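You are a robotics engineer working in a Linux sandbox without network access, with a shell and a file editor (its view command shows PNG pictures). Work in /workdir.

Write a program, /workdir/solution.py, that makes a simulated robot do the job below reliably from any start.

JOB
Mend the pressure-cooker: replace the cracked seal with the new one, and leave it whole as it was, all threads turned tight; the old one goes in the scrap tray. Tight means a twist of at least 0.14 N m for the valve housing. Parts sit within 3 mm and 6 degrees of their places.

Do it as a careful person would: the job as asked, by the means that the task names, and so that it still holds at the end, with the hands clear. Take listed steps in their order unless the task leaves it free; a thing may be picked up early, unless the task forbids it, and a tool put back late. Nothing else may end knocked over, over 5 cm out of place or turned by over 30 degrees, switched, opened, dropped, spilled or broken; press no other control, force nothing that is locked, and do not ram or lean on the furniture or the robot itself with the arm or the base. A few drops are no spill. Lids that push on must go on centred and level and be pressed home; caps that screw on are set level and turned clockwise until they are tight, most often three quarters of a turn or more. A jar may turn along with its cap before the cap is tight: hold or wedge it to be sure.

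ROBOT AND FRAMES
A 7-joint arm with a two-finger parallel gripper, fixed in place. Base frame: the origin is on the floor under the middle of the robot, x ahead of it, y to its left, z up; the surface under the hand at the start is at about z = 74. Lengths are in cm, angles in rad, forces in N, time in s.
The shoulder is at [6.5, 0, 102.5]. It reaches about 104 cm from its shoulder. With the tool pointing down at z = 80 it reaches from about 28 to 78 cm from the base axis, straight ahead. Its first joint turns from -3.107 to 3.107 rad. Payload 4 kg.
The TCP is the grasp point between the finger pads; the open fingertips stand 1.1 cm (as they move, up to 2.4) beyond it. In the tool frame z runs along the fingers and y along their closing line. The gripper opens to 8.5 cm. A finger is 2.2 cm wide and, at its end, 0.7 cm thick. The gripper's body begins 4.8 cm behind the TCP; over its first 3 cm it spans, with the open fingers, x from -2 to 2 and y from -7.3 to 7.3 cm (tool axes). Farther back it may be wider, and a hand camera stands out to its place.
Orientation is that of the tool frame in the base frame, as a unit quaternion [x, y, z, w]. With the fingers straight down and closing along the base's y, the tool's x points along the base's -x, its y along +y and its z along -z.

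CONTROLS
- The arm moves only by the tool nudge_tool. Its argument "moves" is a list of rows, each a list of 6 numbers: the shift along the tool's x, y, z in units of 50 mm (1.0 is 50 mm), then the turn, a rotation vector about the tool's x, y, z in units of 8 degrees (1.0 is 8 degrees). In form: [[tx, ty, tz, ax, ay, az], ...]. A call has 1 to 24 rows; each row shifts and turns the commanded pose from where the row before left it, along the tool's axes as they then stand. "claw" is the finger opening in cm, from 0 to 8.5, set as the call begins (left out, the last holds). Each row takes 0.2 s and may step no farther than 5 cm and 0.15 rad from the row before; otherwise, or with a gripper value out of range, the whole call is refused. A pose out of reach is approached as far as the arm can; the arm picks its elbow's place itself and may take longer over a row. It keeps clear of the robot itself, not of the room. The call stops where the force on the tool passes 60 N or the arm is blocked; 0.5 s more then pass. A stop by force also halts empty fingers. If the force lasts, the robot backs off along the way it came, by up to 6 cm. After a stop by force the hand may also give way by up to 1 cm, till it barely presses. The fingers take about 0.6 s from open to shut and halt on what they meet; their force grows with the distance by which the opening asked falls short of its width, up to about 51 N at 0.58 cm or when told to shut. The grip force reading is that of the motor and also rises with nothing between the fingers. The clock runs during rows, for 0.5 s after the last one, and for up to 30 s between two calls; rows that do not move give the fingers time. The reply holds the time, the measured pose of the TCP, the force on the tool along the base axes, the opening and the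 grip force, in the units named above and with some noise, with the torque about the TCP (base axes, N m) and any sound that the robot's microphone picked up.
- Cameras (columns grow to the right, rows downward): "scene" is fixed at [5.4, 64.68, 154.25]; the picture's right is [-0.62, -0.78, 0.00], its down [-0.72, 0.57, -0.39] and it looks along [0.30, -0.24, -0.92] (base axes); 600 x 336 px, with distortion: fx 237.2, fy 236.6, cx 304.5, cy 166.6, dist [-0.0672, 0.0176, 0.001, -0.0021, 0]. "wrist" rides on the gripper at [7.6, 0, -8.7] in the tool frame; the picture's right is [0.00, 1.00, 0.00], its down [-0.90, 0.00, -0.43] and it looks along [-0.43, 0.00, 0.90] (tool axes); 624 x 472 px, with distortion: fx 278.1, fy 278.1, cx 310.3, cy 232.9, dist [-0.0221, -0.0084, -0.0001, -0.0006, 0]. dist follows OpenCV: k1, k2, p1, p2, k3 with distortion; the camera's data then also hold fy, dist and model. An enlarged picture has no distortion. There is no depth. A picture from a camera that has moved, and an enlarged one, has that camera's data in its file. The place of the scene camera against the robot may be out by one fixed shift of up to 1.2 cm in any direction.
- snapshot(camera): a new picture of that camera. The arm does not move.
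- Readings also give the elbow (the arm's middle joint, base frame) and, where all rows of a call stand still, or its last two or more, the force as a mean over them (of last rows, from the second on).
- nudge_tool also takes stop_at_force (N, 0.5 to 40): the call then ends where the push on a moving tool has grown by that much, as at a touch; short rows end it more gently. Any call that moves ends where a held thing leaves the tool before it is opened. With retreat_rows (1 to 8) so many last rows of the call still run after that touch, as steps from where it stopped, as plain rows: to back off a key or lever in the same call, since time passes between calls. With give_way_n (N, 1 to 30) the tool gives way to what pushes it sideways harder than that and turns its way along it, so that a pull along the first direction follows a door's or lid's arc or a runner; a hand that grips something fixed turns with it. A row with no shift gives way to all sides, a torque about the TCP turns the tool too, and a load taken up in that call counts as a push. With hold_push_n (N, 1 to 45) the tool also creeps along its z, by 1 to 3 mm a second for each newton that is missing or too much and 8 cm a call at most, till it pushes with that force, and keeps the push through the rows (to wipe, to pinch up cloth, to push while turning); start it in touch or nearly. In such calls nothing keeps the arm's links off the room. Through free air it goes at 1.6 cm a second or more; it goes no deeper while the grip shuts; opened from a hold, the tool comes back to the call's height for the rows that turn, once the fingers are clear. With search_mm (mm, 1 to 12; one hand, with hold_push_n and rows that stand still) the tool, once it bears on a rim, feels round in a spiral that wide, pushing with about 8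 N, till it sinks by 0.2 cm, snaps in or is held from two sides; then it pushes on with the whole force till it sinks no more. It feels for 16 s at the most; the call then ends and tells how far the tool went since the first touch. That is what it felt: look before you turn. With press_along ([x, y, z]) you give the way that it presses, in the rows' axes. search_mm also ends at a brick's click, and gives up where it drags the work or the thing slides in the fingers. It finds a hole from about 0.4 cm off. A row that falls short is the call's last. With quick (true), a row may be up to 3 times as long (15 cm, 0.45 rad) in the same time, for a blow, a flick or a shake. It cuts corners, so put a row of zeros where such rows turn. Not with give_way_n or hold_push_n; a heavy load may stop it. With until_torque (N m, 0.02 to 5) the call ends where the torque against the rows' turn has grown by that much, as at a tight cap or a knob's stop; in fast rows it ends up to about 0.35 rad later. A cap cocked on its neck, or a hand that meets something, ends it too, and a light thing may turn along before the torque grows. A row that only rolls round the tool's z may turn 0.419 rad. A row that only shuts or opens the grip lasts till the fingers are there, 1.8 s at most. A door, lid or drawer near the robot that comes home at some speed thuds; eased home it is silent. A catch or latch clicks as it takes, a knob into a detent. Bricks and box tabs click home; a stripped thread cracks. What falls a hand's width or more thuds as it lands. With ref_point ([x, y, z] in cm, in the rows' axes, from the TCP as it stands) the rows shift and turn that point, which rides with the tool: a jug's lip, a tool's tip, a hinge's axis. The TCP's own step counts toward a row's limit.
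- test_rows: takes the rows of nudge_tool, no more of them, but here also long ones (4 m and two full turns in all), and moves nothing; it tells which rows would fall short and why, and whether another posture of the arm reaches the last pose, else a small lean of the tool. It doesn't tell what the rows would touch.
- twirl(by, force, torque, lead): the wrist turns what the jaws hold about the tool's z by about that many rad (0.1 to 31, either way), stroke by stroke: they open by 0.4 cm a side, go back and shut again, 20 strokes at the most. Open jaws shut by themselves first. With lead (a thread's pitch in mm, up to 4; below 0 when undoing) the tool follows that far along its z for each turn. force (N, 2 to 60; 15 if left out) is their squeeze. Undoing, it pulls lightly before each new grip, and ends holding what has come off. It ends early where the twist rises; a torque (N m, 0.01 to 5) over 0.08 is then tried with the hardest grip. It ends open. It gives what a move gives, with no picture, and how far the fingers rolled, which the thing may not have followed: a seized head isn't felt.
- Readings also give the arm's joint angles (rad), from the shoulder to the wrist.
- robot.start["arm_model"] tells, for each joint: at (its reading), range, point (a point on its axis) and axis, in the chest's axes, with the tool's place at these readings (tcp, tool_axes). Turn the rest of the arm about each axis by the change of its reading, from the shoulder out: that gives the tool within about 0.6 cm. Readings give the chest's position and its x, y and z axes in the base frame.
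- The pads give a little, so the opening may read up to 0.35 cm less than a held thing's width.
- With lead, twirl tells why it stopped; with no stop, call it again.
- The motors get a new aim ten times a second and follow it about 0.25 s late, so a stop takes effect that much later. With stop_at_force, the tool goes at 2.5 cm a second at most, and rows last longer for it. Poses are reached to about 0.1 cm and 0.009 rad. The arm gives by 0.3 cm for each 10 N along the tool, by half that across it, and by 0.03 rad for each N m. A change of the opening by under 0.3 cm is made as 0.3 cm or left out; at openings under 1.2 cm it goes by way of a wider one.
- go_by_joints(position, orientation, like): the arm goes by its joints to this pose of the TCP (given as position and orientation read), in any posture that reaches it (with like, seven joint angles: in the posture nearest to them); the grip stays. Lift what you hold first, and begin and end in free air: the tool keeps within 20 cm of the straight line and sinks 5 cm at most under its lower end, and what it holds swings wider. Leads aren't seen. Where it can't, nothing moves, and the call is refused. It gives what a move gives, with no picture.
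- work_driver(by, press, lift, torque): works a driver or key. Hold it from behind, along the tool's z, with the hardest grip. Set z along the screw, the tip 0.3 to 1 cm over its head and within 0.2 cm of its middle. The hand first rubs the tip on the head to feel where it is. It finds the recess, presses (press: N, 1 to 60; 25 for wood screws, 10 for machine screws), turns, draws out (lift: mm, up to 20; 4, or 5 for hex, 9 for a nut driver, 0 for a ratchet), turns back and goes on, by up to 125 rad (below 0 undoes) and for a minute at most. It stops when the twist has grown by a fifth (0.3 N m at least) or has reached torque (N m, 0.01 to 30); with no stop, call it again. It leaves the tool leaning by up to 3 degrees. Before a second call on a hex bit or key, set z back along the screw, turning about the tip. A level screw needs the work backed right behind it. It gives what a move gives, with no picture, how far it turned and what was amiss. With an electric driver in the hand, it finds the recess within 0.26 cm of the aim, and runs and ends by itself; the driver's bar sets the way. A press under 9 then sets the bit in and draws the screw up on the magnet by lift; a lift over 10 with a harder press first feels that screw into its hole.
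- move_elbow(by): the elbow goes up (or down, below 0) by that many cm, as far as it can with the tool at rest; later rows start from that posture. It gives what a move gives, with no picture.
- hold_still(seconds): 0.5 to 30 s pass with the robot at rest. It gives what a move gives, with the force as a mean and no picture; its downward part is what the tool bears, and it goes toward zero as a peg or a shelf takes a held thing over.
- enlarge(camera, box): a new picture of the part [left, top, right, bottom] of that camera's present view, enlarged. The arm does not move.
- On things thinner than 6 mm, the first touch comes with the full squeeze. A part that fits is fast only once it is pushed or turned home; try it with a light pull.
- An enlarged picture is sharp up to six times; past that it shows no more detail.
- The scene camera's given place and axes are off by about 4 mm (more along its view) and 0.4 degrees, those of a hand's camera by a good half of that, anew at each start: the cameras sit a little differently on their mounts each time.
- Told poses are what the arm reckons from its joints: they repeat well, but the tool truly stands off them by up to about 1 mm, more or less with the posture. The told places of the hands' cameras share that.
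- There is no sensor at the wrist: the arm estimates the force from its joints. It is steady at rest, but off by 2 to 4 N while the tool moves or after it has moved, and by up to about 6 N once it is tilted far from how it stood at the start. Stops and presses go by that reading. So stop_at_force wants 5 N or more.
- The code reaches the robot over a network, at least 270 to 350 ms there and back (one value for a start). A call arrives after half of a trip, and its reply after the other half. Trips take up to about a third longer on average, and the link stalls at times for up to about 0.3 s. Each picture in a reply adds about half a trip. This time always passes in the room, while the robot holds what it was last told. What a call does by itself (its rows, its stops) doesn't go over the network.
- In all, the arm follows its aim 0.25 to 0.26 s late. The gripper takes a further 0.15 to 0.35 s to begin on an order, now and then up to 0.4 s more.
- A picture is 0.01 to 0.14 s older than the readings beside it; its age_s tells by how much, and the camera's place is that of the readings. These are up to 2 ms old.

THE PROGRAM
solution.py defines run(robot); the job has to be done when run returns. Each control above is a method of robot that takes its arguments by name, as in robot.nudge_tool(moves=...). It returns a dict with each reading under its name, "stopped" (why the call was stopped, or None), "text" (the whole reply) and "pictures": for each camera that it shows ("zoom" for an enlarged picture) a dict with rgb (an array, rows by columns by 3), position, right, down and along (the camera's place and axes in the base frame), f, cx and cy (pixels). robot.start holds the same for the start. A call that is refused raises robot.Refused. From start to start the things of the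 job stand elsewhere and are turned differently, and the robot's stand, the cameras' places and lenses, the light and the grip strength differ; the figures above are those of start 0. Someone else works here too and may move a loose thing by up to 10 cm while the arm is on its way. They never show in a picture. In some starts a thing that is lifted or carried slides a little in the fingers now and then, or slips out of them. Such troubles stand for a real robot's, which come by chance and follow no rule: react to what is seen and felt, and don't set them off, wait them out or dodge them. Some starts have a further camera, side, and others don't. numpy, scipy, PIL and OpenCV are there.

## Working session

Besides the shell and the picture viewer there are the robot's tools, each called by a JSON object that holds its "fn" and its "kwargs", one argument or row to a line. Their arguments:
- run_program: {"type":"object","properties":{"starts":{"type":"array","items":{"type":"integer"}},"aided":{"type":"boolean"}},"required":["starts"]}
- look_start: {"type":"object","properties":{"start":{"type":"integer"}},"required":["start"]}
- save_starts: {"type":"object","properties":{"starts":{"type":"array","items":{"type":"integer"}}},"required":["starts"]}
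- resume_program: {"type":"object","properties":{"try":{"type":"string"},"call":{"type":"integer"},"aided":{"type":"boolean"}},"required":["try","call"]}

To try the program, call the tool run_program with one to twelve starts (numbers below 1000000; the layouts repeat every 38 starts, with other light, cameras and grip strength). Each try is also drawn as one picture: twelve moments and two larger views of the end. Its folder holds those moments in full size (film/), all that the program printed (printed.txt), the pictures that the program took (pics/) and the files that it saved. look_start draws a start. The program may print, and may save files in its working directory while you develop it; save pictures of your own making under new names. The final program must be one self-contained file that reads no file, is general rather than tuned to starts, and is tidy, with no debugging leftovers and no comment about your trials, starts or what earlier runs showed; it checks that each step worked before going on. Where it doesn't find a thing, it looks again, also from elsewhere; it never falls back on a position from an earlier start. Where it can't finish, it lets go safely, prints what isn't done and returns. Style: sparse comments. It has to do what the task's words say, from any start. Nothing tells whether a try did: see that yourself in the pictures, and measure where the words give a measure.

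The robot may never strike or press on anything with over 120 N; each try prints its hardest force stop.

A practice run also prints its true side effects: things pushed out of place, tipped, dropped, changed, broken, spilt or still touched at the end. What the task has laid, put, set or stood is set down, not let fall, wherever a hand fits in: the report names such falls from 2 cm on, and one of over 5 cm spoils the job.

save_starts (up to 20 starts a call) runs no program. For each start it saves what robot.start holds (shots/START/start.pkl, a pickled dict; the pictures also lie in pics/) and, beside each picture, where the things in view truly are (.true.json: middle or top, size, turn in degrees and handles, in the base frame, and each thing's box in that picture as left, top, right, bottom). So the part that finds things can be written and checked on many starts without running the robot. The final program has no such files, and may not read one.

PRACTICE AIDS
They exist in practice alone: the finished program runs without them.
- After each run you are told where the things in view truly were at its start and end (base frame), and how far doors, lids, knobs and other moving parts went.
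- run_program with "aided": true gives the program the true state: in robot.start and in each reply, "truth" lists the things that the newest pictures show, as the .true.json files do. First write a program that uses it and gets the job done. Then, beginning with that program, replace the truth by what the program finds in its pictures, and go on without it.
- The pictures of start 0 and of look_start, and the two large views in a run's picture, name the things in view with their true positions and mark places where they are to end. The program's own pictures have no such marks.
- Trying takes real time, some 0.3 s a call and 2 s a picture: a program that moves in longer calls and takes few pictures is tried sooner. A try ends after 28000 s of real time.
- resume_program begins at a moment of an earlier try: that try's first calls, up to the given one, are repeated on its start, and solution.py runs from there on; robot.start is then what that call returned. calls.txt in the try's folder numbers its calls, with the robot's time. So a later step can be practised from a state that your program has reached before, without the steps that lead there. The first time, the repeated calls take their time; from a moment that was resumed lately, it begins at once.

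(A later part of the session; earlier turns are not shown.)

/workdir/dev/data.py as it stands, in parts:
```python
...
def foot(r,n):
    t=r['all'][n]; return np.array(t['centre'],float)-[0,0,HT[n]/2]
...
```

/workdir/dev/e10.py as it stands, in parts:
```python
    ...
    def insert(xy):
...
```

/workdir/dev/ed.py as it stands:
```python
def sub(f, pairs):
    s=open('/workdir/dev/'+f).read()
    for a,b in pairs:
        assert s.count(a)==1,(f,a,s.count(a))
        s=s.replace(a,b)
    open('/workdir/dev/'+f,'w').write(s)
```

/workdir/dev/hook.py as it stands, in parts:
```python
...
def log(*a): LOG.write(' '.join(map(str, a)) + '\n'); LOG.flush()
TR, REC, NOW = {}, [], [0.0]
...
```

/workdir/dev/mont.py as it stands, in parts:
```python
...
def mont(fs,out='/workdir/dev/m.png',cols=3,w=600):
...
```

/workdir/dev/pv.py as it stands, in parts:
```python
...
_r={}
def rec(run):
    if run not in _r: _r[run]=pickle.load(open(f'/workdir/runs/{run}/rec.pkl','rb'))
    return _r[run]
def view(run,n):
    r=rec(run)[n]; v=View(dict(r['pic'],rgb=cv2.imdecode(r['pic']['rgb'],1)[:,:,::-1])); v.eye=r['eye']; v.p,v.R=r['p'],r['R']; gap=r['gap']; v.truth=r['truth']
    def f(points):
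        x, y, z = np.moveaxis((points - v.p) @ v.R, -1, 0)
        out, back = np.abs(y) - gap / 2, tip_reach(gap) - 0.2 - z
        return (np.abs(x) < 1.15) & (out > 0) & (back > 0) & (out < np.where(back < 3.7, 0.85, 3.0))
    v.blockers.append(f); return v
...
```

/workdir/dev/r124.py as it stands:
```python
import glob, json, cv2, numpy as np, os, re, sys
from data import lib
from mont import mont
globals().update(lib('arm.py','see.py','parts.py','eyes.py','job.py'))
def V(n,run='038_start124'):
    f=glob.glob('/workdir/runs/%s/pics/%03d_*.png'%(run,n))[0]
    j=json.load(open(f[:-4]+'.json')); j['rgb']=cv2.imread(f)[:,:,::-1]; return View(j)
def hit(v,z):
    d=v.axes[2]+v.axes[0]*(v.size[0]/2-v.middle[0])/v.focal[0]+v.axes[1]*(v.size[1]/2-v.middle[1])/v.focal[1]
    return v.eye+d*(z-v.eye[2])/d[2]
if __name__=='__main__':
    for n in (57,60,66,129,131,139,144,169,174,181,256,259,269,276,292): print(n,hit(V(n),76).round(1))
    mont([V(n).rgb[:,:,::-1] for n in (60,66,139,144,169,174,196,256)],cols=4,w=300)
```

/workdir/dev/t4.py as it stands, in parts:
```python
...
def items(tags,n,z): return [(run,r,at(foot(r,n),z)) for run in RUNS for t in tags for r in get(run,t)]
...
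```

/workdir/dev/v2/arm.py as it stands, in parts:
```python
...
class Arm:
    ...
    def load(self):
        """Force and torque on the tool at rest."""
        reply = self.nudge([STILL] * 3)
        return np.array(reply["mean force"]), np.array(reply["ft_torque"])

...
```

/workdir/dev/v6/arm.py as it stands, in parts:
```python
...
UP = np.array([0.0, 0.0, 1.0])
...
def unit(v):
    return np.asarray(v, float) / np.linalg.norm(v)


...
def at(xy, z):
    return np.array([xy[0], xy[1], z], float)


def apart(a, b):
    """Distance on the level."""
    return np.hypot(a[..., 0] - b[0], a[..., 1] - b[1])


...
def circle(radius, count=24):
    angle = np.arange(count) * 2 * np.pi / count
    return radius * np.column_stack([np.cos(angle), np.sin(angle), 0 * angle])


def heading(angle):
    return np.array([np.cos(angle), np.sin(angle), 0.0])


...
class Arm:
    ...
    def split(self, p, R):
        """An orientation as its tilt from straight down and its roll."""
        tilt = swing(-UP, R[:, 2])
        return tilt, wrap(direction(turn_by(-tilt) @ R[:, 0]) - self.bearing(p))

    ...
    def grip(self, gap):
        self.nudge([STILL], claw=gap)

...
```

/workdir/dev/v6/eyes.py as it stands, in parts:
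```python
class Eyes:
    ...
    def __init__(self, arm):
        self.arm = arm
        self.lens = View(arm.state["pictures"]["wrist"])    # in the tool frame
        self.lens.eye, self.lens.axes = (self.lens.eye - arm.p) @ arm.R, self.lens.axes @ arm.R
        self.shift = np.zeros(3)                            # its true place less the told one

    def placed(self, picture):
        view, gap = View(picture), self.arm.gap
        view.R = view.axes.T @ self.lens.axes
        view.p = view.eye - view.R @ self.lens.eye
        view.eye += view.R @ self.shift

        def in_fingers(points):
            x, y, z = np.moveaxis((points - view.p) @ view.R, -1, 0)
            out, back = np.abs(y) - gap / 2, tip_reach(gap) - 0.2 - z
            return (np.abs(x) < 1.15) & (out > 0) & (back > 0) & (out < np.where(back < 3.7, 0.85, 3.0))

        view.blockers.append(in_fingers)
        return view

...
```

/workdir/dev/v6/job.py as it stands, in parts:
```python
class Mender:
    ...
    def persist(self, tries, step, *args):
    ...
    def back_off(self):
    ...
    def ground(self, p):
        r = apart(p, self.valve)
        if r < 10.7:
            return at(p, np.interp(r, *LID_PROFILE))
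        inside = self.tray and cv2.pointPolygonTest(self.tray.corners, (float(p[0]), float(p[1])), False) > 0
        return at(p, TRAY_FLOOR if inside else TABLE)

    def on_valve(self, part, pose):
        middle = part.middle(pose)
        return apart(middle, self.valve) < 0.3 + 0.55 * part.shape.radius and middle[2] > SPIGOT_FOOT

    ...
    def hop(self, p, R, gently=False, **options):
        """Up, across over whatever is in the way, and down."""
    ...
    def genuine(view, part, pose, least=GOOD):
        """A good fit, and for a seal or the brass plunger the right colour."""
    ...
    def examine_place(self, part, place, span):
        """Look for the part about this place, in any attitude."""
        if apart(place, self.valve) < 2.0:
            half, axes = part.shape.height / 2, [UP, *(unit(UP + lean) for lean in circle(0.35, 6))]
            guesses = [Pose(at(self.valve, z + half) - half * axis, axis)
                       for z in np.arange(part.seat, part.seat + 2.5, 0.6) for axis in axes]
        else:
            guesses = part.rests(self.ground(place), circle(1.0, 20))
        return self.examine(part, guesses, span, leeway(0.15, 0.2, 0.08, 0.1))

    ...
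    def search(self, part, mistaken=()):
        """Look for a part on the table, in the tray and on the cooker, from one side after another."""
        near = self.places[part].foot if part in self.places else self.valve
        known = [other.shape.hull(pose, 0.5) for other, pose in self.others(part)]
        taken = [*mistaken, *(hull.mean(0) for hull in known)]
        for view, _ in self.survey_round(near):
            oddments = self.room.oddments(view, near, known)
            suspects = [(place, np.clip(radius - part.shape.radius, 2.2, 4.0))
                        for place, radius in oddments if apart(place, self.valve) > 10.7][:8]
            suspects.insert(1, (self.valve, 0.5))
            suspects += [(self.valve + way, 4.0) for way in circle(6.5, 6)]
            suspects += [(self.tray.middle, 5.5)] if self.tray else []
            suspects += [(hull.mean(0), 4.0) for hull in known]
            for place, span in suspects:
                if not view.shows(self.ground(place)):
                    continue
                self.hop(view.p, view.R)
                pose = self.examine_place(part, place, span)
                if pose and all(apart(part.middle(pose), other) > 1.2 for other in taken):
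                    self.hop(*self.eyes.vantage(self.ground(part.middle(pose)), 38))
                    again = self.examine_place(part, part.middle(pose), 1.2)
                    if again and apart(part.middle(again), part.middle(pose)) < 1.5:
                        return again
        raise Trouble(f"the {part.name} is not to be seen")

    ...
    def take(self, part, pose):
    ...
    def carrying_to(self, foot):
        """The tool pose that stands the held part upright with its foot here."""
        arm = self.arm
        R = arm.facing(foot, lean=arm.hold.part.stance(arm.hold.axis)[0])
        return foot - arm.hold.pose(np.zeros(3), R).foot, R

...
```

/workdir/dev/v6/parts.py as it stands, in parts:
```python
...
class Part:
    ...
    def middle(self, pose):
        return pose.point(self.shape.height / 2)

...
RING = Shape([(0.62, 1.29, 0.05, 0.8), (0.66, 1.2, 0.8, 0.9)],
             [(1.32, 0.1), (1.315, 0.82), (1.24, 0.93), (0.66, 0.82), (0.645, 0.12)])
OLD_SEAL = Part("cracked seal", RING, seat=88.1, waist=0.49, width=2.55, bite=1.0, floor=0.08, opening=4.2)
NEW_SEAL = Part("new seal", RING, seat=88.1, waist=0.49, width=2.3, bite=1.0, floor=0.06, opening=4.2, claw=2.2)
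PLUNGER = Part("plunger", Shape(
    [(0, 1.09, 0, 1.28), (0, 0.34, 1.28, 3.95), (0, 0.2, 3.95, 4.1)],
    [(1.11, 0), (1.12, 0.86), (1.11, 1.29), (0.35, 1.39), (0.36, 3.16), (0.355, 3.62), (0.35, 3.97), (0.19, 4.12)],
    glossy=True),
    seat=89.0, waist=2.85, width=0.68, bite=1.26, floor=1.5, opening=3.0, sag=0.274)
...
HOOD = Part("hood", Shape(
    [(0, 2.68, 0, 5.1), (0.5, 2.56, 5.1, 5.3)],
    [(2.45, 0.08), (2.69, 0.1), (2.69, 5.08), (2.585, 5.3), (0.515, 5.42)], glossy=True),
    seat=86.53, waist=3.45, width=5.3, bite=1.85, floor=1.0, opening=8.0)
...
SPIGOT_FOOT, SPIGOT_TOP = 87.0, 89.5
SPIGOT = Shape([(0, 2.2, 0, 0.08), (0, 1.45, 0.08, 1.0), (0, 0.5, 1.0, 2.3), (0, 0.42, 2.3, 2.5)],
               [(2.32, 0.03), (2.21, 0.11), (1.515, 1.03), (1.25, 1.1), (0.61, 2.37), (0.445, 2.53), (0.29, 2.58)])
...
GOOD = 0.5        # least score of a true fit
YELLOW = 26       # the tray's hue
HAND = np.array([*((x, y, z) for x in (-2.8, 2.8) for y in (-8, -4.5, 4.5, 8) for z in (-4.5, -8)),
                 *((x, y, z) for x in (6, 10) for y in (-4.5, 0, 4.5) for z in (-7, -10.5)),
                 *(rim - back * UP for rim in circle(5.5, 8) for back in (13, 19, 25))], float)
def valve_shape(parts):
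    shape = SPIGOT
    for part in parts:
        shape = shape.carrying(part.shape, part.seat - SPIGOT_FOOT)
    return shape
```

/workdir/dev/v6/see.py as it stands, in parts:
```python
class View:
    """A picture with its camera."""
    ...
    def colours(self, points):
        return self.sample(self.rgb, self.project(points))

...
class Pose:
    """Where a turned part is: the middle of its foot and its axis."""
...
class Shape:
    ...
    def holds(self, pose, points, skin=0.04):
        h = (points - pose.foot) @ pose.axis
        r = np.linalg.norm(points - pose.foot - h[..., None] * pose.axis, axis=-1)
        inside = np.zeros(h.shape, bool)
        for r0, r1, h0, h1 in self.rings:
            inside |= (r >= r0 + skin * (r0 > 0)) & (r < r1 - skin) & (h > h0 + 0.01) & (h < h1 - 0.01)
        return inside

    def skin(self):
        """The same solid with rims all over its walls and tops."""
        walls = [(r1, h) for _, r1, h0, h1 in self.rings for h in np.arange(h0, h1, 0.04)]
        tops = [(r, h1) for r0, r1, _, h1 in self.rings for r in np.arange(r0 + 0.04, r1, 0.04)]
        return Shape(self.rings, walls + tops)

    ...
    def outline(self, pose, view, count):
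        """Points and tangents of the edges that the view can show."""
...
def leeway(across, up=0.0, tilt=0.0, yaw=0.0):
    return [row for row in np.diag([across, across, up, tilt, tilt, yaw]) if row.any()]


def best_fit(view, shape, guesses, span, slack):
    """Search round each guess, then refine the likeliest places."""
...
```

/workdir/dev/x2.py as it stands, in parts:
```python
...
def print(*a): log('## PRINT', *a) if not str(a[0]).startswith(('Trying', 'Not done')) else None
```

View /workdir/dev/m.png

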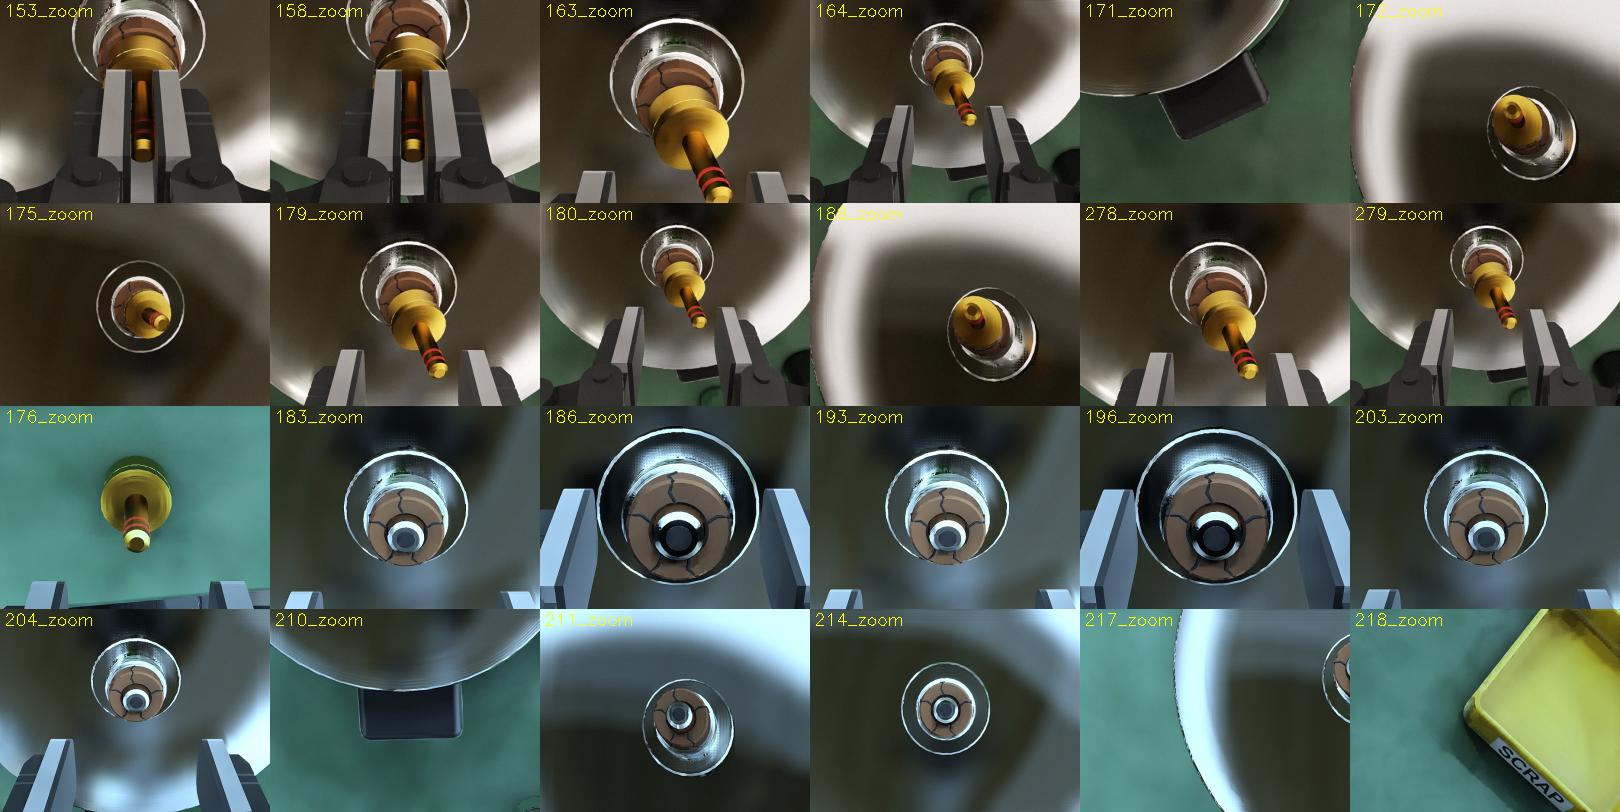

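```bash
cd /workdir/dev; cat > t137.py <<'E'
from r124 import *
valve=np.array([25.1,64.2,0]); 
v=V(25,'039_start137'); valve=at(best_fit(v,HOOD.shape,[Pose(at(valve,HOOD.seat))],1.0,leeway(.1)).foot,0); print(valve)
for n in (163,164,172,175,179,180,188,278,279):
    v=V(n,'039_start137'); half=2.05
    gs=[Pose(at(valve,z+half)-half*ax,ax) for z in np.arange(89,91.5,.6) for ax in [UP,*(unit(UP+l) for l in circle(.35,6))]]
    below=valve_shape([OLD_SEAL]); v.blockers.append(lambda p: below.holds(Pose(at(valve,SPIGOT_FOOT)),p))
    po=best_fit(v,PLUNGER.shape,gs,0.5 if n in (172,188) else 1.2 if n==175 else 2.5,leeway(0.15,0.2,0.08,0.1))
    print(n,po.foot.round(2),'tilt %.2f score %.2f off %.2f footoff %.2f'%(po.tilt,po.score,apart(PLUNGER.middle(po),valve),apart(po.foot,valve)),Mender.genuine(v,PLUNGER,po))
E
python3 t137.py
cat > wb.py <<'E'
import glob,sys,numpy as np,cv2
import pv
from pv import *
import r124
def ref(run):
    im=cv2.imread(f'/workdir/runs/{run}/pics/000_wrist.png')[:,:,::-1].astype(float); h,w,_=im.shape
    return np.median(im[int(h*.95):,int(w*.4):int(w*.6)].reshape(-1,3),0), im
def ring(v,foot):
    po=Pose(at(foot,88.1)); v.blockers.append(lambda p: SPIGOT.holds(Pose(at(foot,SPIGOT_FOOT)),p))
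    pts=RING.skin().outline(po,v,1500)[0]
    return np.median(v.colours(pts),0) if len(pts)>10 else None
rows=[];ims=[]
for d in sorted(glob.glob('../runs/03[014]_start*/rec.pkl')):
    run=d.split('/')[2]; six=[];four=[]
    for n,r in enumerate(rec(run)):
        for f in r['fits']:
            if len(f[0]) in (4,6) and f[4]>0.45:
                c=ring(view(run,n),f[2])
                if c is not None: (six if len(f[0])==6 else four).append(c)
    pv._r.clear(); g,im=ref(run); rows.append((run,g,six[:2],six[2:],four)); ims.append(im[:,:,::-1].astype(np.uint8))
run='039_start139'; cs=[]
for n in (183,186):
    v=r124.V(n,run); f=best_fit(v,valve_shape([OLD_SEAL]),[Pose([30.3,61.7,87])],1,leeway(.1)); cs.append(ring(v,f.foot))
rows.append((run,ref(run)[0],cs,[],[])); ims.append(ref(run)[1][:,:,::-1].astype(np.uint8))
pickle.dump(rows,open('wb.pkl','wb'))
q=lambda c:round(float(c[1]/c[0]),2)
for run,g,old,new,bare in sorted(rows,key=lambda r:q(r[1])): print(run[9:],g,q(g),'old',[q(c) for c in old],'new',[q(c) for c in new][:1],'bare',[q(c) for c in bare][:1])
mont(ims[-6:],cols=3,w=400)
E
python3 wb.py
```

```text
[25.37750152 64.44342235  0.        ]
163 [25.64 65.29 88.79] tilt 0.25 score 0.42 off 0.38 footoff 0.89 False
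164 [25.6  65.41 91.27] tilt 0.39 score 0.44 off 1.76 footoff 0.99 False
172 [25.46 63.92 88.93] tilt 0.27 score 0.71 off 1.03 footoff 0.53 True
175 [25.64 63.56 88.62] tilt 0.02 score 0.68 off 0.93 footoff 0.92 True
179 [25.36 63.71 88.85] tilt 0.25 score 0.84 off 1.14 footoff 0.73 True
180 [25.51 65.45 90.34] tilt 0.45 score 0.46 off 0.52 footoff 1.01 False
188 [25.4  63.92 88.87] tilt 0.27 score 0.73 off 1.00 footoff 0.52 True
278 [25.35 63.68 88.85] tilt 0.26 score 0.87 off 1.17 footoff 0.76 True
279 [25.65 65.47 91.53] tilt 0.40 score 0.43 off 1.85 footoff 1.06 False
52 [41. 37. 33.] 0.9 old [0.64, 0.64] new [0.25] bare [0.92]
53 [26. 24. 23.] 0.92 old [0.66, 0.65] new [0.26] bare [0.93]
44 [28. 26. 22.] 0.93 old [0.64, 0.63] new [0.27] bare [0.91]
26 [22. 21. 20.] 0.95 old [0.67, 0.66] new [0.26] bare [0.97]
57 [24. 23. 23.] 0.96 old [0.67, 0.65] new [0.25] bare [0.97]
40 [65. 64. 58.] 0.98 old [0.7, 0.69] new [0.29] bare [0.98]
14 [30. 30. 30.] 1.0 old [0.68, 0.68] new [0.27] bare [0.99]
20 [31. 31. 30.] 1.0 old [0.7, 0.7] new [0.31] bare [1.0]
25 [25. 25. 25.] 1.0 old [0.68, 0.67] new [0.28] bare [0.98]
28 [22. 22. 23.] 1.0 old [0.68, 0.68] new [0.26] bare [1.0]
46 [29. 29. 26.] 1.0 old [0.68, 0.68] new [0.28] bare [0.95]
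47 [30. 30. 30.] 1.0 old [0.69, 0.7] new [0.3] bare [0.97]
47 [30. 30. 30.] 1.0 old [0.69, 0.7] new [0.29] bare [0.98]
22 [34. 35. 39.] 1.03 old [0.72, 0.71] new [0.34] bare [0.98]
30 [24. 25. 26.] 1.04 old [0.71, 0.7] new [0.28] bare [0.99]
38 [25. 26. 26.] 1.04 old [0.71, 0.7] new [0.27] bare [0.99]
41 [27. 28. 29.] 1.04 old [0.73, 0.71] new [0.27] bare [1.06]
42 [26. 27. 28.] 1.04 old [] new [] bare []
75 [26. 27. 25.] 1.04 old [0.71, 0.69] new [0.31] bare [0.99]
42 [26. 27. 28.] 1.04 old [0.74, 0.73] new [0.28] bare [1.03]
49 [26. 27. 28.] 1.04 old [0.73, 0.72] new [0.29] bare [1.04]
55 [25. 26. 28.] 1.04 old [0.73, 0.71] new [0.3] bare [1.01]
24 [22. 23. 24.] 1.05 old [0.72, 0.72] new [0.28] bare [1.01]
31 [17. 18. 18.] 1.06 old [0.72, 0.7] new [0.27] bare [1.03]
48 [32. 34. 37.] 1.06 old [0.73, 0.73] new [0.32] bare [1.02]
54 [49. 52. 54.] 1.06 old [0.76, 0.75] new [0.34] bare [1.05]
72 [40. 43. 48.] 1.07 old [0.75, 0.76] new [0.28] bare [1.04]
50 [27. 29. 32.] 1.07 old [0.75, 0.76] new [0.34] bare [1.04]
58 [22. 24. 27.] 1.09 old [0.73, 0.73] new [0.26] bare [1.05]
29 [21. 23. 25.] 1.1 old [0.74, 0.73] new [0.28] bare [1.05]
51 [21. 23. 26.] 1.1 old [0.74, 0.74] new [0.29] bare [1.04]
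16 [27. 30. 33.] 1.11 old [0.75, 0.74] new [0.29] bare [1.05]
56 [31. 35. 37.] 1.13 old [0.74, 0.75] new [0.29] bare [1.05]
33 [29. 33. 37.] 1.14 old [0.76, 0.75] new [0.27] bare [1.07]
73 [25. 29. 34.] 1.16 old [0.77, 0.77] new [0.3] bare [1.08]
39 [18. 21. 22.] 1.17 old [0.76, 0.75] new [0.27] bare [1.08]
139 [28. 37. 46.] 1.32 old [0.9, 0.89] new [] bare []
```

View /workdir/dev/m.png

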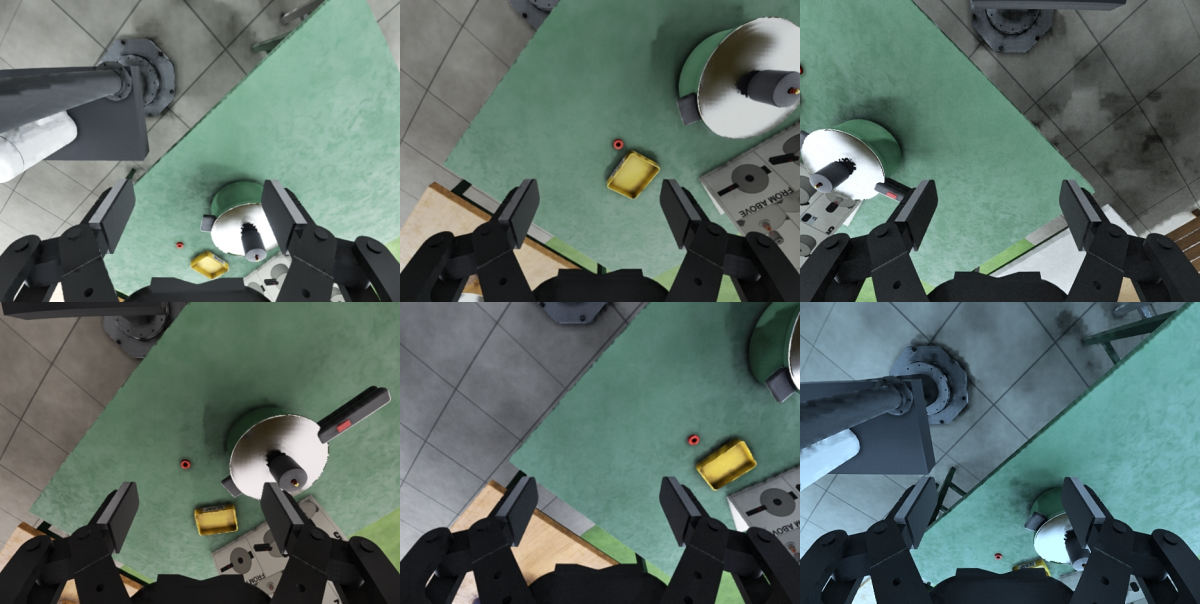

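```bash
cd /workdir/dev; cat > wb2.py <<'E'
from r124 import *
from scipy.spatial.transform import Rotation
import pickle
seen={}
for f in sorted(glob.glob('../runs/0[2-3]*/pics/000_wrist.png')): seen[int(re.search(r'start(\d+)',f).group(1))]=f.split('/')[2]
old={r[0].split('start')[1]:r[2] for r in pickle.load(open('wb.pkl','rb')) if r[2]}
A=[];ims=[]
for s,run in sorted(seen.items()):
    f=f'../runs/{run}/pics/000_wrist.png'; j=json.load(open(f[:-4]+'.json')); j['rgb']=cv2.imread(f)[:,:,::-1]; v=View(j)
    h,w,_=v.rgb.shape
    a=v.rgb[int(h*.96):,int(w*.42):int(w*.58)].reshape(-1,3).astype(float)
    A.append((s,w,h,j['f'],*a.mean(0),a.std(0).max(),old[str(s)][0][1]/old[str(s)][0][0] if str(s) in old else np.nan))
    ims.append(cv2.resize(v.rgb[int(h*.8):,int(w*.3):int(w*.7),::-1]*np.uint8(1),(120,46)))
A=np.array(A); np.set_printoptions(precision=2,suppress=True,linewidth=150)
print(len(A),'sizes',set(map(tuple,A[:,1:3].astype(int).tolist())),'f',A[:,3].min(),A[:,3].max(),'max std',np.sort(A[:,7])[-5:])
gr,bg=A[:,5]/A[:,4],A[:,6]/A[:,5]
print('g/r',np.percentile(gr,[0,2,10,50,90,98,100]),'b/g',np.percentile(bg,[0,2,10,50,90,98,100]),'level',np.percentile(A[:,5],[0,50,100]))
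print('old/ref',np.nanpercentile(A[:,8]/gr,[0,10,50,90,100]))
mont([cv2.convertScaleAbs(i,alpha=2) for i in ims],cols=12,w=120)
E
python3 wb2.py
cat > t137.py <<'E'
from r124 import *
valve=np.array([25.3,64.35,0])
for span in (0.5,1.0,1.5):
  out=[]
  for n in (163,164,172,175,179,180,188,278,279):
    v=V(n,'039_start137'); half=2.05
    gs=[Pose(at(valve,z+half)-half*ax,ax) for z in np.arange(89,91.5,.6) for ax in [UP,*(unit(UP+l) for l in circle(.35,6))]]
    below=valve_shape([OLD_SEAL]); v.blockers.append(lambda p: below.holds(Pose(at(valve,SPIGOT_FOOT)),p))
    po=best_fit(v,PLUNGER.shape,gs,span,leeway(0.15,0.2,0.08,0.1))
    out.append('%d:%.2f/t%.2f/o%.1f'%(n,po.score,po.tilt,apart(PLUNGER.middle(po),valve)))
  print(span,*out)
for n in (179,278):
    v=V(n,'039_start137'); v.blockers.append(lambda p: below.holds(Pose(at(valve,SPIGOT_FOOT)),p))
    po=best_fit(v,PLUNGER.shape,[Pose([25.64,63.56,88.62])],1.5,leeway(.1,.15,.06)); print('review',n,po.foot.round(2),round(po.tilt,2),round(po.score,2))
E
python3 t137.py
```

```text
113 sizes {(624, 472)} f 278.1 278.1 max std [3.55 3.58 3.88 3.96 4.28]
g/r [0.89 0.91 0.96 1.04 1.12 1.16 1.34] b/g [0.88 0.89 0.94 1.03 1.11 1.16 1.22] level [17.67 29.   64.47]
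old/ref [0.66 0.67 0.69 0.7  0.71]
0.5 163:0.43/t0.30/o0.4 164:0.46/t0.45/o0.6 172:0.71/t0.27/o1.0 175:0.40/t0.27/o0.6 179:0.84/t0.25/o1.0 180:0.79/t0.24/o1.0 188:0.73/t0.27/o1.0 278:0.83/t0.25/o1.1 279:0.45/t0.45/o0.6
1.0 163:0.43/t0.30/o0.4 164:0.42/t0.43/o1.1 172:0.71/t0.27/o1.1 175:0.69/t0.02/o0.9 179:0.86/t0.26/o1.1 180:0.44/t0.45/o0.6 188:0.73/t0.27/o1.1 278:0.87/t0.26/o1.1 279:0.43/t0.43/o1.1
1.5 163:0.40/t0.26/o0.5 164:0.43/t0.37/o1.6 172:0.71/t0.27/o1.1 175:0.69/t0.02/o0.9 179:0.86/t0.26/o1.1 180:0.44/t0.45/o0.6 188:0.72/t0.27/o1.0 278:0.83/t0.25/o1.1 279:0.43/t0.43/o1.1
review 179 [25.39 63.31 88.81] 0.18 0.45
review 278 [25.39 63.29 88.81] 0.17 0.45
```

View /workdir/dev/m.png

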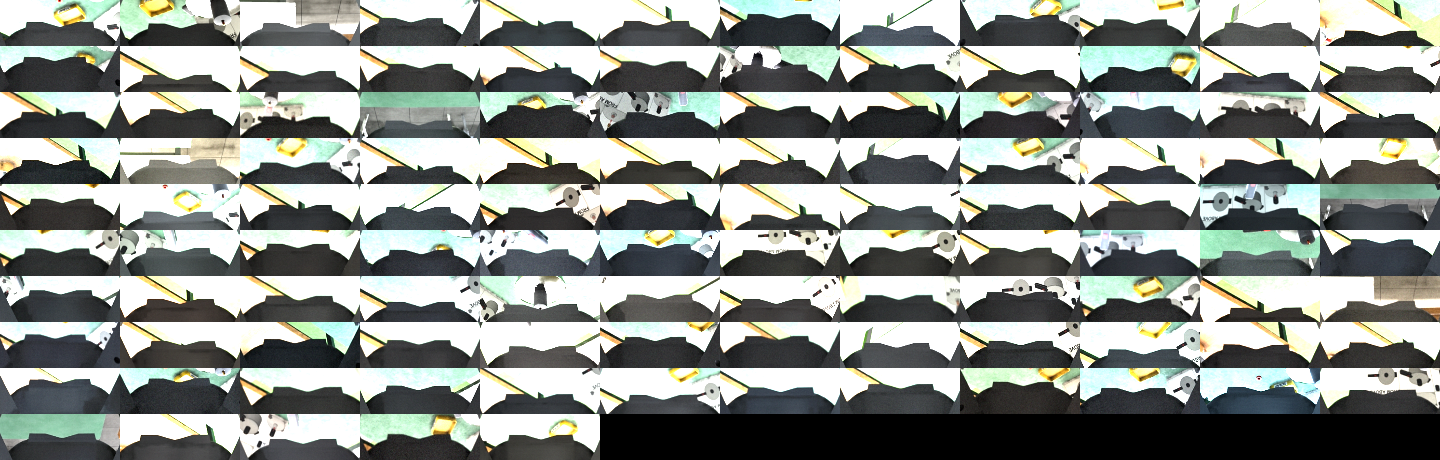

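```bash
cd /workdir/dev; cat > t137.py <<'E'
from r124 import *
import time
valve=np.array([25.3,64.35,0])
below=valve_shape([OLD_SEAL])
for name,leans,z0,dz in (('A',[*circle(.2,6),*circle(.4,10)],-.3,.6),('B',[*circle(.25,8),*circle(.5,8)],-.2,.5),('C',[*circle(.25,10)],-.2,.5)):
 for span in (1.2,2.5):
  out=[];t=time.process_time()
  for n in (163,164,172,175,179,180,188,278,279):
    v=V(n,'039_start137'); half=2.05
    gs=[Pose(at(valve,z+half)-half*ax,ax) for z in np.arange(89+z0,91.5,dz) for ax in [UP,*(unit(UP+l) for l in leans)]]
    v.blockers.append(lambda p: below.holds(Pose(at(valve,SPIGOT_FOOT)),p))
    po=best_fit(v,PLUNGER.shape,gs,span,leeway(0.15,0.2,0.08,0.1))
    out.append('%.2f/t%.2f'%(po.score,po.tilt))
  print(name,span,*out,'cpu %.1f'%((time.process_time()-t)/9))
E
python3 t137.py
```

```text
A 1.2 0.40/t0.22 0.80/t0.25 0.71/t0.27 0.70/t0.02 0.84/t0.25 0.81/t0.25 0.73/t0.27 0.86/t0.26 0.80/t0.25 cpu 2.5
A 2.5 0.40/t0.21 0.80/t0.25 0.71/t0.27 0.70/t0.02 0.84/t0.25 0.81/t0.25 0.73/t0.27 0.85/t0.25 0.80/t0.25 cpu 4.1
B 1.2 0.79/t0.25 0.80/t0.25 0.71/t0.27 0.76/t0.25 0.86/t0.25 0.81/t0.25 0.73/t0.27 0.87/t0.25 0.81/t0.25 cpu 2.8
B 2.5 0.79/t0.25 0.80/t0.25 0.71/t0.27 0.76/t0.25 0.85/t0.26 0.81/t0.25 0.73/t0.27 0.86/t0.25 0.81/t0.25 cpu 4.9
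C 1.2 0.78/t0.26 0.81/t0.25 0.71/t0.27 0.75/t0.25 0.85/t0.25 0.81/t0.25 0.73/t0.27 0.87/t0.26 0.81/t0.25 cpu 1.9
C 2.5 0.78/t0.26 0.81/t0.25 0.71/t0.27 0.75/t0.25 0.85/t0.25 0.81/t0.25 0.73/t0.27 0.87/t0.26 0.81/t0.25 cpu 3.3
```

```bash
cd /workdir/dev; python3 - <<'E'
from ed import sub
sub('job.py',[('''< 0.3 + 0.55 * part.shape.radius and middle[2]''','''< max(1.5, 0.65 * part.shape.radius) and middle[2]'''),
('''            half, axes = part.shape.height / 2, [UP, *(unit(UP + lean) for lean in circle(0.35, 6))]
            guesses = [Pose(at(self.valve, z + half) - half * axis, axis)
                       for z in np.arange(part.seat, part.seat + 2.5, 0.6) for axis in axes]
''','''            half = part.shape.height / 2
            axes = [UP, *(unit(UP + lean) for tilt in (0.25, 0.5) for lean in circle(tilt, 8))]
            guesses = [Pose(at(self.valve, z + half) - half * axis, axis)
                       for z in part.seat + np.arange(-0.2, 2.5, 0.5) for axis in axes]
'''),
('''            suspects.insert(1, (self.valve, 0.5))
''','''            suspects.insert(1, (self.valve, 1.0))
''')])
sub('eyes.py',[('''        self.shift = np.zeros(3)                            # its true place less the told one
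''','''        self.shift = np.zeros(3)                            # its true place less the told one
        # The grey gripper body at the picture's lower edge gives the white balance.
        middle = self.lens.size[0] // 2
        gains = HAND_TINT / (self.lens.rgb[-10:, middle - 50:middle + 50].mean((0, 1)) + 1)
        self.balance = np.diag(np.clip(gains / gains.mean(), 0.7, 1.4))
'''),
('''        view.R = view.axes.T @ self.lens.axes
''','''        view.rgb = cv2.transform(view.rgb, self.balance)
        view.R = view.axes.T @ self.lens.axes
''')])
sub('parts.py',[('''YELLOW = 26       # the tray's hue
''','''YELLOW = 26       # the tray's hue
HAND_TINT = np.array([1.0, 1.04, 1.07])
''')])
E
./mk.sh arm.py see.py parts.py eyes.py job.py; python3 chk.py; cat x2.py
python3 - <<'E'
import sys; sys.path.insert(0,'/workdir/dev')
from r124 import *
ims=[]
for run,ns in (('039_start139',(6,186,218)),('039_start137',(6,179,171))):
    l=V(0,run) if 0 else None
    f=f'/workdir/runs/{run}/pics/000_wrist.png'; rgb=cv2.imread(f)[:,:,::-1]
    g=HAND_TINT/(rgb[-10:,262:362].mean((0,1))+1); B=np.diag(np.clip(g/g.mean(),.7,1.4)); print(run,np.diag(B).round(2))
    for n in ns:
        v=V(n,run); out=cv2.transform(v.rgb,B); assert out.dtype==np.uint8; ims.append(out[:,:,::-1])
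mont(ims,cols=6,w=260)
E
```

```text
undefined set()
unused []
long []


def drops(self, part, n):
    arm = self.arm
    for i in range(n):
        try:
            self.take(part, self.persist(8, self.clear_away, part))
            p = at(arm.p + RNG.uniform(0, 0.6) * (self.valve - arm.p) * (RNG.random() < 0.4), RNG.uniform(88, 98))
            arm.rise(p[2]); arm.travel(p, arm.lean_out(p, arm.facing(p, RNG.uniform(-1.5, 1.5), RNG.uniform(0.05, 0.45))))
            arm.hold = None
            arm.grip(arm.gap + 1.5)
            self.places[part] = Pose(self.ground(arm.p))
            t0 = NOW[0]; log(f'## DROP {part.name} t={t0} at {f2(p)}')
            self.back_off()
            self.persist(4, self.clear_away, part)
            log(f'## STOOD {NOW[0] - t0:.0f}s tilt={TR[TN[part.name]].get("tilt")}')
        except Trouble as e:
            log(f'## FAILED {part.name} {e}'); self.persist(3, self.let_go); return


def work(self):
    global RNG
    RNG = np.random.default_rng(int(abs(self.arm.state['pictures']['wrist']['f']) * 1000))
    self.persist(3, self.find_cooker)
    self.persist(4, self.calibrate)
    self.places[NEW_SEAL] = self.persist(2, self.search, NEW_SEAL)
    for n in (0, 0, 0):
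        part = self.stack.pop()
        self.places[part] = Pose(at(self.valve, part.seat))
        self.persist(4, self.clear_away, part)
    for part in (HOUSING, HOOD, PLUNGER, NEW_SEAL): drops(self, part, 1 + (part is HOUSING))
Mender.work = work
_print = print
def print(*a): log('## PRINT', *a) if not str(a[0]).startswith(('Trying', 'Not done')) else None
039_start139 [1.23 0.96 0.81]
039_start137 [0.91 1.   1.09]
```

View /workdir/dev/m.png

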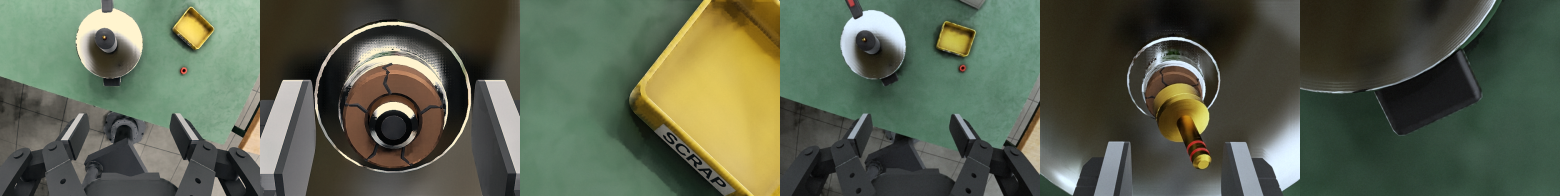

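```bash
cd /workdir/dev; mkdir -p v7; cp arm.py see.py parts.py eyes.py job.py ../solution.py v7/
cat > x3.py <<'E'


def drop(self, part, pose):
    arm = self.arm
    self.take(part, pose)
    top = SPIGOT_FOOT + valve_shape(self.stack).height
    off = heading(RNG.uniform(0, 6.3)) * RNG.uniform(0.2, 0.9)
    foot = at(self.valve + off, top + RNG.uniform(0.3, 2.0))
    self.hop(*self.carrying_to(foot))
    arm.hold = None
    arm.grip(arm.gap + 1.5)
    self.places[part] = Pose(self.ground(arm.p))
    log(f'## DROP {part.name} t={NOW[0]} off {np.linalg.norm(off):.1f} h {foot[2] - top:.1f}')
    self.back_off()


def work(self):
    global RNG
    RNG = np.random.default_rng(int(self.arm.state['pictures']['wrist']['rgb'].sum()))
    self.persist(3, self.find_cooker)
    self.persist(4, self.calibrate)
    self.places[NEW_SEAL] = self.persist(2, self.search, NEW_SEAL)
    for n in (0, 0, 3, 1):
        part = self.stack.pop()
        self.places[part] = Pose(at(self.valve, part.seat))
        pose = self.persist(4, self.clear_away, part)
        for i in range(n):
            try: drop(self, part, pose)
            except Trouble as e: log(f'## (drop itself: {e})'); self.back_off()
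            t0 = NOW[0]
            try: pose = self.persist(3, self.clear_away, part)
            except Trouble as e:
                log(f'## FAILED {part.name} {e}'); return
            log(f'## STOOD {NOW[0] - t0:.0f}s')
Mender.work = work
def print(*a): log('## PRINT', *a) if not str(a[0]).startswith(('Trying', 'Not done')) else None
E
./dv.sh x3.py
```

```text
(no output)
```

{"fn": "run_program", "kwargs": {
  "starts": [137,139,124,100,102,103,105,109,112,116,121,132],
  "aided": true
}}

```text
start 137: the program ran to its end; ended at 995 s after 450 calls; force stops 0; side effects: none; picture: runs/040_start137/film.png
truly, at the start (base frame, cm): pressure cooker middle [25.4, 69.3, 81.7], turned 88.0 degrees; new seal middle [52.9, 43.2, 74.4], turned 110.0 degrees; steam hood middle [25.2, 64.3, 89.2], turned 88.0 degrees; cooker scrap top [54.2, 54.9, 74.4], turned -42.0 degrees
truly, at the end (base frame, cm): pressure cooker middle [25.4, 69.2, 81.7], turned 88.0 degrees; new seal middle [52.9, 43.2, 74.4], turned 110.0 degrees; valve housing middle [23.1, 38.1, 76.0], turned -173.0 degrees; steam hood middle [35.3, 40.4, 76.6], turned 68.0 degrees; cracked seal middle [25.2, 64.3, 88.6], turned 87.0 degrees; cooker scrap top [54.2, 54.9, 74.4], turned -42.0 degrees

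start 139: the program ran to its end; ended at 1221 s after 533 calls; force stops 0; side effects: none; picture: runs/040_start139/film.png
truly, at the start (base frame, cm): pressure cooker middle [32.5, 66.4, 81.7], turned 64.0 degrees; new seal middle [52.8, 41.7, 74.4], turned -158.0 degrees; valve plunger middle [30.3, 61.9, 91.1], turned 64.0 degrees; steam hood middle [30.3, 61.9, 89.2], turned 64.0 degrees; cooker scrap top [61.9, 54.9, 74.4], turned -65.0 degrees
truly, at the end (base frame, cm): pressure cooker middle [32.5, 66.1, 81.7], turned 65.0 degrees; new seal middle [52.8, 41.7, 74.4], turned -158.0 degrees; valve plunger middle [48.6, 34.0, 74.9], turned -149.0 degrees; valve housing middle [50.6, 30.3, 76.0], turned 135.0 degrees; steam hood middle [40.3, 37.9, 76.6], turned 44.0 degrees; cracked seal middle [30.4, 61.6, 88.6], turned 65.0 degrees; cooker scrap top [61.9, 54.9, 74.4], turned -65.0 degrees

start 124: the program ran to its end; ended at 452 s after 225 calls; force stops 0; side effects: none; picture: runs/040_start124/film.png
truly, at the start (base frame, cm): pressure cooker middle [47.9, -45.8, 81.7], turned -10.0 degrees; new seal middle [24.1, -59.4, 74.4], turned 22.0 degrees; steam hood middle [43.0, -45.0, 89.2], turned -10.0 degrees; cooker scrap top [27.6, -72.6, 74.4], turned -135.0 degrees
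truly, at the end (base frame, cm): pressure cooker middle [47.5, -45.4, 81.7], turned -9.0 degrees; new seal middle [24.1, -59.4, 74.4], turned 22.0 degrees; valve plunger middle [52.2, -54.4, 74.9], turned -116.0 degrees; valve housing middle [63.0, -27.9, 76.0], turned 116.0 degrees; steam hood middle [52.9, -21.0, 76.6], turned 17.0 degrees; cracked seal middle [42.6, -44.6, 88.6], turned -9.0 degrees; cooker scrap top [27.6, -72.6, 74.4], turned -135.0 degrees; leaflet middle [62.7, -85.6, 87.3], turned -143.0 degrees; scrap tray middle [27.6, -72.6, 75.3], turned -135.0 degrees

start 100: the program ran to its end; ended at 1066 s after 507 calls; force stops 0; side effects: cooker plunger on the floor; picture: runs/040_start100/film.png
truly, at the start (base frame, cm): pressure cooker middle [36.9, 53.4, 81.7], turned 64.0 degrees; new seal middle [49.3, 37.8, 74.4], turned 179.0 degrees; valve plunger middle [34.7, 48.9, 91.1], turned 64.0 degrees; steam hood middle [34.7, 48.9, 89.2], turned 64.0 degrees; cooker scrap top [61.2, 40.1, 74.4], turned -54.0 degrees
truly, at the end (base frame, cm): pressure cooker middle [36.8, 53.2, 81.7], turned 64.0 degrees; new seal middle [49.3, 37.8, 74.4], turned 179.0 degrees; valve housing middle [56.6, 23.7, 76.0], turned 130.0 degrees; steam hood middle [44.7, 24.9, 76.6], turned 32.0 degrees; cracked seal middle [34.6, 48.7, 88.6], turned 64.0 degrees; cooker scrap top [61.2, 40.1, 74.4], turned -54.0 degrees

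start 102: the program ran to its end; ended at 1317 s after 594 calls; force stops 0; side effects: cooker plunger on the floor; picture: runs/040_start102/film.png
truly, at the start (base frame, cm): pressure cooker middle [68.2, 16.0, 81.7], turned -12.0 degrees; new seal middle [62.3, -11.6, 74.4], turned -28.0 degrees; valve plunger middle [63.3, 17.0, 91.1], turned -12.0 degrees; steam hood middle [63.3, 17.0, 89.2], turned -12.0 degrees; cooker scrap top [78.0, -15.5, 74.4], turned -66.0 degrees
truly, at the end (base frame, cm): pressure cooker middle [67.9, 15.8, 81.7], turned -11.0 degrees; new seal middle [62.3, -11.6, 74.4], turned -28.0 degrees; valve housing middle [53.0, -7.3, 76.0], turned 70.0 degrees; steam hood middle [53.3, 41.0, 76.6], turned 13.0 degrees; cracked seal middle [63.0, 16.8, 88.6], turned -11.0 degrees; cooker scrap top [78.0, -15.5, 74.4], turned -66.0 degrees

start 103: the program ran to its end; ended at 801 s after 405 calls; force stops 0; side effects: none; picture: runs/040_start103/film.png
truly, at the start (base frame, cm): pressure cooker middle [66.1, -19.6, 81.7], turned -84.0 degrees; new seal middle [73.7, 14.2, 74.4], turned 57.0 degrees; valve plunger middle [65.6, -14.6, 91.1], turned -84.0 degrees; steam hood middle [65.6, -14.6, 89.2], turned -84.0 degrees; cooker scrap top [60.6, 13.5, 74.4], turned 98.0 degrees; leaflet middle [40.6, -2.8, 87.3], turned 94.0 degrees
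truly, at the end (base frame, cm): pressure cooker middle [65.9, -19.6, 81.8], turned -84.0 degrees; new seal middle [73.7, 14.2, 74.4], turned 57.0 degrees; valve housing middle [43.4, -38.7, 76.0], turned -5.0 degrees; steam hood middle [55.6, -38.7, 76.6], turned -108.0 degrees; cracked seal middle [60.6, 13.6, 74.8], turned -58.0 degrees; cooker scrap top [60.6, 13.5, 74.4], turned 98.0 degrees; scrap tray middle [60.6, 13.5, 75.3], turned 98.0 degrees; leaflet middle [38.2, -2.7, 87.3], turned 90.0 degrees

start 105: the program ran to its end; ended at 455 s after 219 calls; force stops 0; side effects: none; picture: runs/040_start105/film.png
truly, at the start (base frame, cm): pressure cooker middle [68.9, -15.4, 81.7], turned 7.0 degrees; new seal middle [49.8, -43.4, 74.4], turned 122.0 degrees; steam hood middle [64.0, -16.1, 89.2], turned 7.0 degrees; cooker scrap top [60.0, -48.7, 74.4], turned -135.0 degrees
truly, at the end (base frame, cm): pressure cooker middle [68.8, -15.4, 81.7], turned 7.0 degrees; new seal middle [49.8, -43.4, 74.4], turned 122.0 degrees; valve plunger middle [89.3, -15.8, 74.9], turned 99.0 degrees; valve housing middle [68.8, 9.0, 76.0], turned 142.0 degrees; steam hood middle [40.0, -26.0, 76.6], turned -14.0 degrees; cracked seal middle [63.9, -16.1, 88.6], turned 7.0 degrees; cooker scrap top [60.0, -48.7, 74.4], turned -135.0 degrees; leaflet middle [93.8, -38.9, 87.3], turned -131.0 degrees

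start 109: the program ran to its end; ended at 1180 s after 520 calls; force stops 0; side effects: none; picture: runs/040_start109/film.png
truly, at the start (base frame, cm): pressure cooker middle [56.1, -36.7, 81.7], turned 5.0 degrees; new seal middle [19.6, -57.6, 74.4], turned 150.0 degrees; steam hood middle [51.2, -37.1, 89.2], turned 5.0 degrees; cooker scrap top [35.3, -61.8, 74.4], turned -93.0 degrees
truly, at the end (base frame, cm): pressure cooker middle [56.1, -36.6, 81.7], turned 5.0 degrees; new seal middle [19.6, -57.6, 74.4], turned 150.0 degrees; valve plunger middle [40.7, -32.0, 75.1], turned -73.0 degrees; valve housing middle [25.1, -39.1, 76.0], turned 75.0 degrees; steam hood middle [61.2, -13.1, 76.6], turned 31.0 degrees; cracked seal middle [51.1, -37.0, 88.6], turned 5.0 degrees; cooker scrap top [35.3, -61.8, 74.4], turned -93.0 degrees

start 112: the program ran to its end; ended at 695 s after 323 calls; force stops 0; side effects: none; picture: runs/040_start112/film.png
truly, at the start (base frame, cm): pressure cooker middle [58.6, 42.3, 81.7], turned 46.0 degrees; new seal middle [59.8, 1.7, 74.4], turned -103.0 degrees; valve plunger middle [55.1, 38.7, 91.1], turned 46.0 degrees; steam hood middle [55.1, 38.7, 89.2], turned 46.0 degrees; cooker scrap top [73.9, 3.2, 74.4], turned 17.0 degrees
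truly, at the end (base frame, cm): pressure cooker middle [58.5, 42.2, 81.7], turned 45.0 degrees; new seal middle [59.8, 1.7, 74.4], turned -103.0 degrees; valve plunger middle [65.7, 42.0, 74.9], turned 10.0 degrees; valve housing middle [56.9, 12.6, 76.0], turned 123.0 degrees; steam hood middle [45.1, 14.8, 76.6], turned 28.0 degrees; cracked seal middle [55.0, 38.6, 88.6], turned 45.0 degrees; cooker scrap top [73.9, 3.2, 74.4], turned 17.0 degrees; leaflet middle [96.0, 32.2, 87.3], turned -98.0 degrees

start 116: the program ran to its end; ended at 464 s after 219 calls; force stops 0; side effects: none; picture: runs/040_start116/film.png
truly, at the start (base frame, cm): pressure cooker middle [31.7, -64.6, 81.7], turned -30.0 degrees; steam hood middle [27.4, -62.1, 89.2], turned -30.0 degrees; cooker scrap top [-1.4, -80.8, 74.4], turned -152.0 degrees
truly, at the end (base frame, cm): pressure cooker middle [31.5, -64.4, 81.7], turned -29.0 degrees; valve plunger middle [30.5, -77.5, 74.9], turned 45.0 degrees; valve housing middle [36.1, -39.9, 76.0], turned 94.0 degrees; steam hood middle [47.3, -45.1, 76.6], turned -6.0 degrees; cooker scrap top [-1.4, -80.8, 74.4], turned -152.0 degrees; leaflet middle [19.0, -104.4, 87.3], turned -169.0 degrees; scrap tray middle [-1.4, -80.8, 75.3], turned -152.0 degrees

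start 121: the program ran to its end; ended at 423 s after 222 calls; force stops 0; side effects: cooker plunger is still touched; picture: runs/040_start121/film.png
truly, at the start (base frame, cm): pressure cooker middle [53.0, -47.7, 81.7], turned 24.0 degrees; new seal middle [21.2, -55.6, 74.4], turned -169.0 degrees; steam hood middle [48.5, -49.7, 89.2], turned 24.0 degrees; cooker scrap top [24.8, -71.9, 74.4], turned -48.0 degrees
truly, at the end (base frame, cm): pressure cooker middle [52.9, -47.6, 81.7], turned 24.0 degrees; new seal middle [21.2, -56.2, 74.4], turned -164.0 degrees; valve plunger middle [58.1, -13.6, 102.9], turned -162.0 degrees; valve housing middle [62.3, -27.6, 76.0], turned 152.0 degrees; steam hood middle [48.5, -23.7, 76.6], turned 44.0 degrees; cracked seal middle [48.3, -49.6, 88.6], turned 24.0 degrees; cooker scrap top [24.8, -71.9, 74.4], turned -48.0 degrees

start 132: the program ran to its end; ended at 562 s after 270 calls; force stops 0; side effects: none; picture: runs/040_start132/film.png
truly, at the start (base frame, cm): pressure cooker middle [55.7, -42.9, 81.7], turned 56.0 degrees; new seal middle [29.2, -60.0, 74.4], turned 60.0 degrees; steam hood middle [53.0, -47.0, 89.2], turned 56.0 degrees; cooker scrap top [35.9, -71.1, 74.4], turned 110.0 degrees
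truly, at the end (base frame, cm): pressure cooker middle [55.8, -42.8, 81.7], turned 56.0 degrees; new seal middle [29.2, -60.0, 74.4], turned 60.0 degrees; valve plunger middle [58.4, -18.9, 76.0], turned -49.0 degrees; valve housing middle [42.9, -22.9, 76.0], turned 177.0 degrees; steam hood middle [29.0, -36.9, 76.6], turned 44.0 degrees; cracked seal middle [53.0, -47.0, 88.6], turned 56.0 degrees; cooker scrap top [35.9, -71.1, 74.4], turned 110.0 degrees
```

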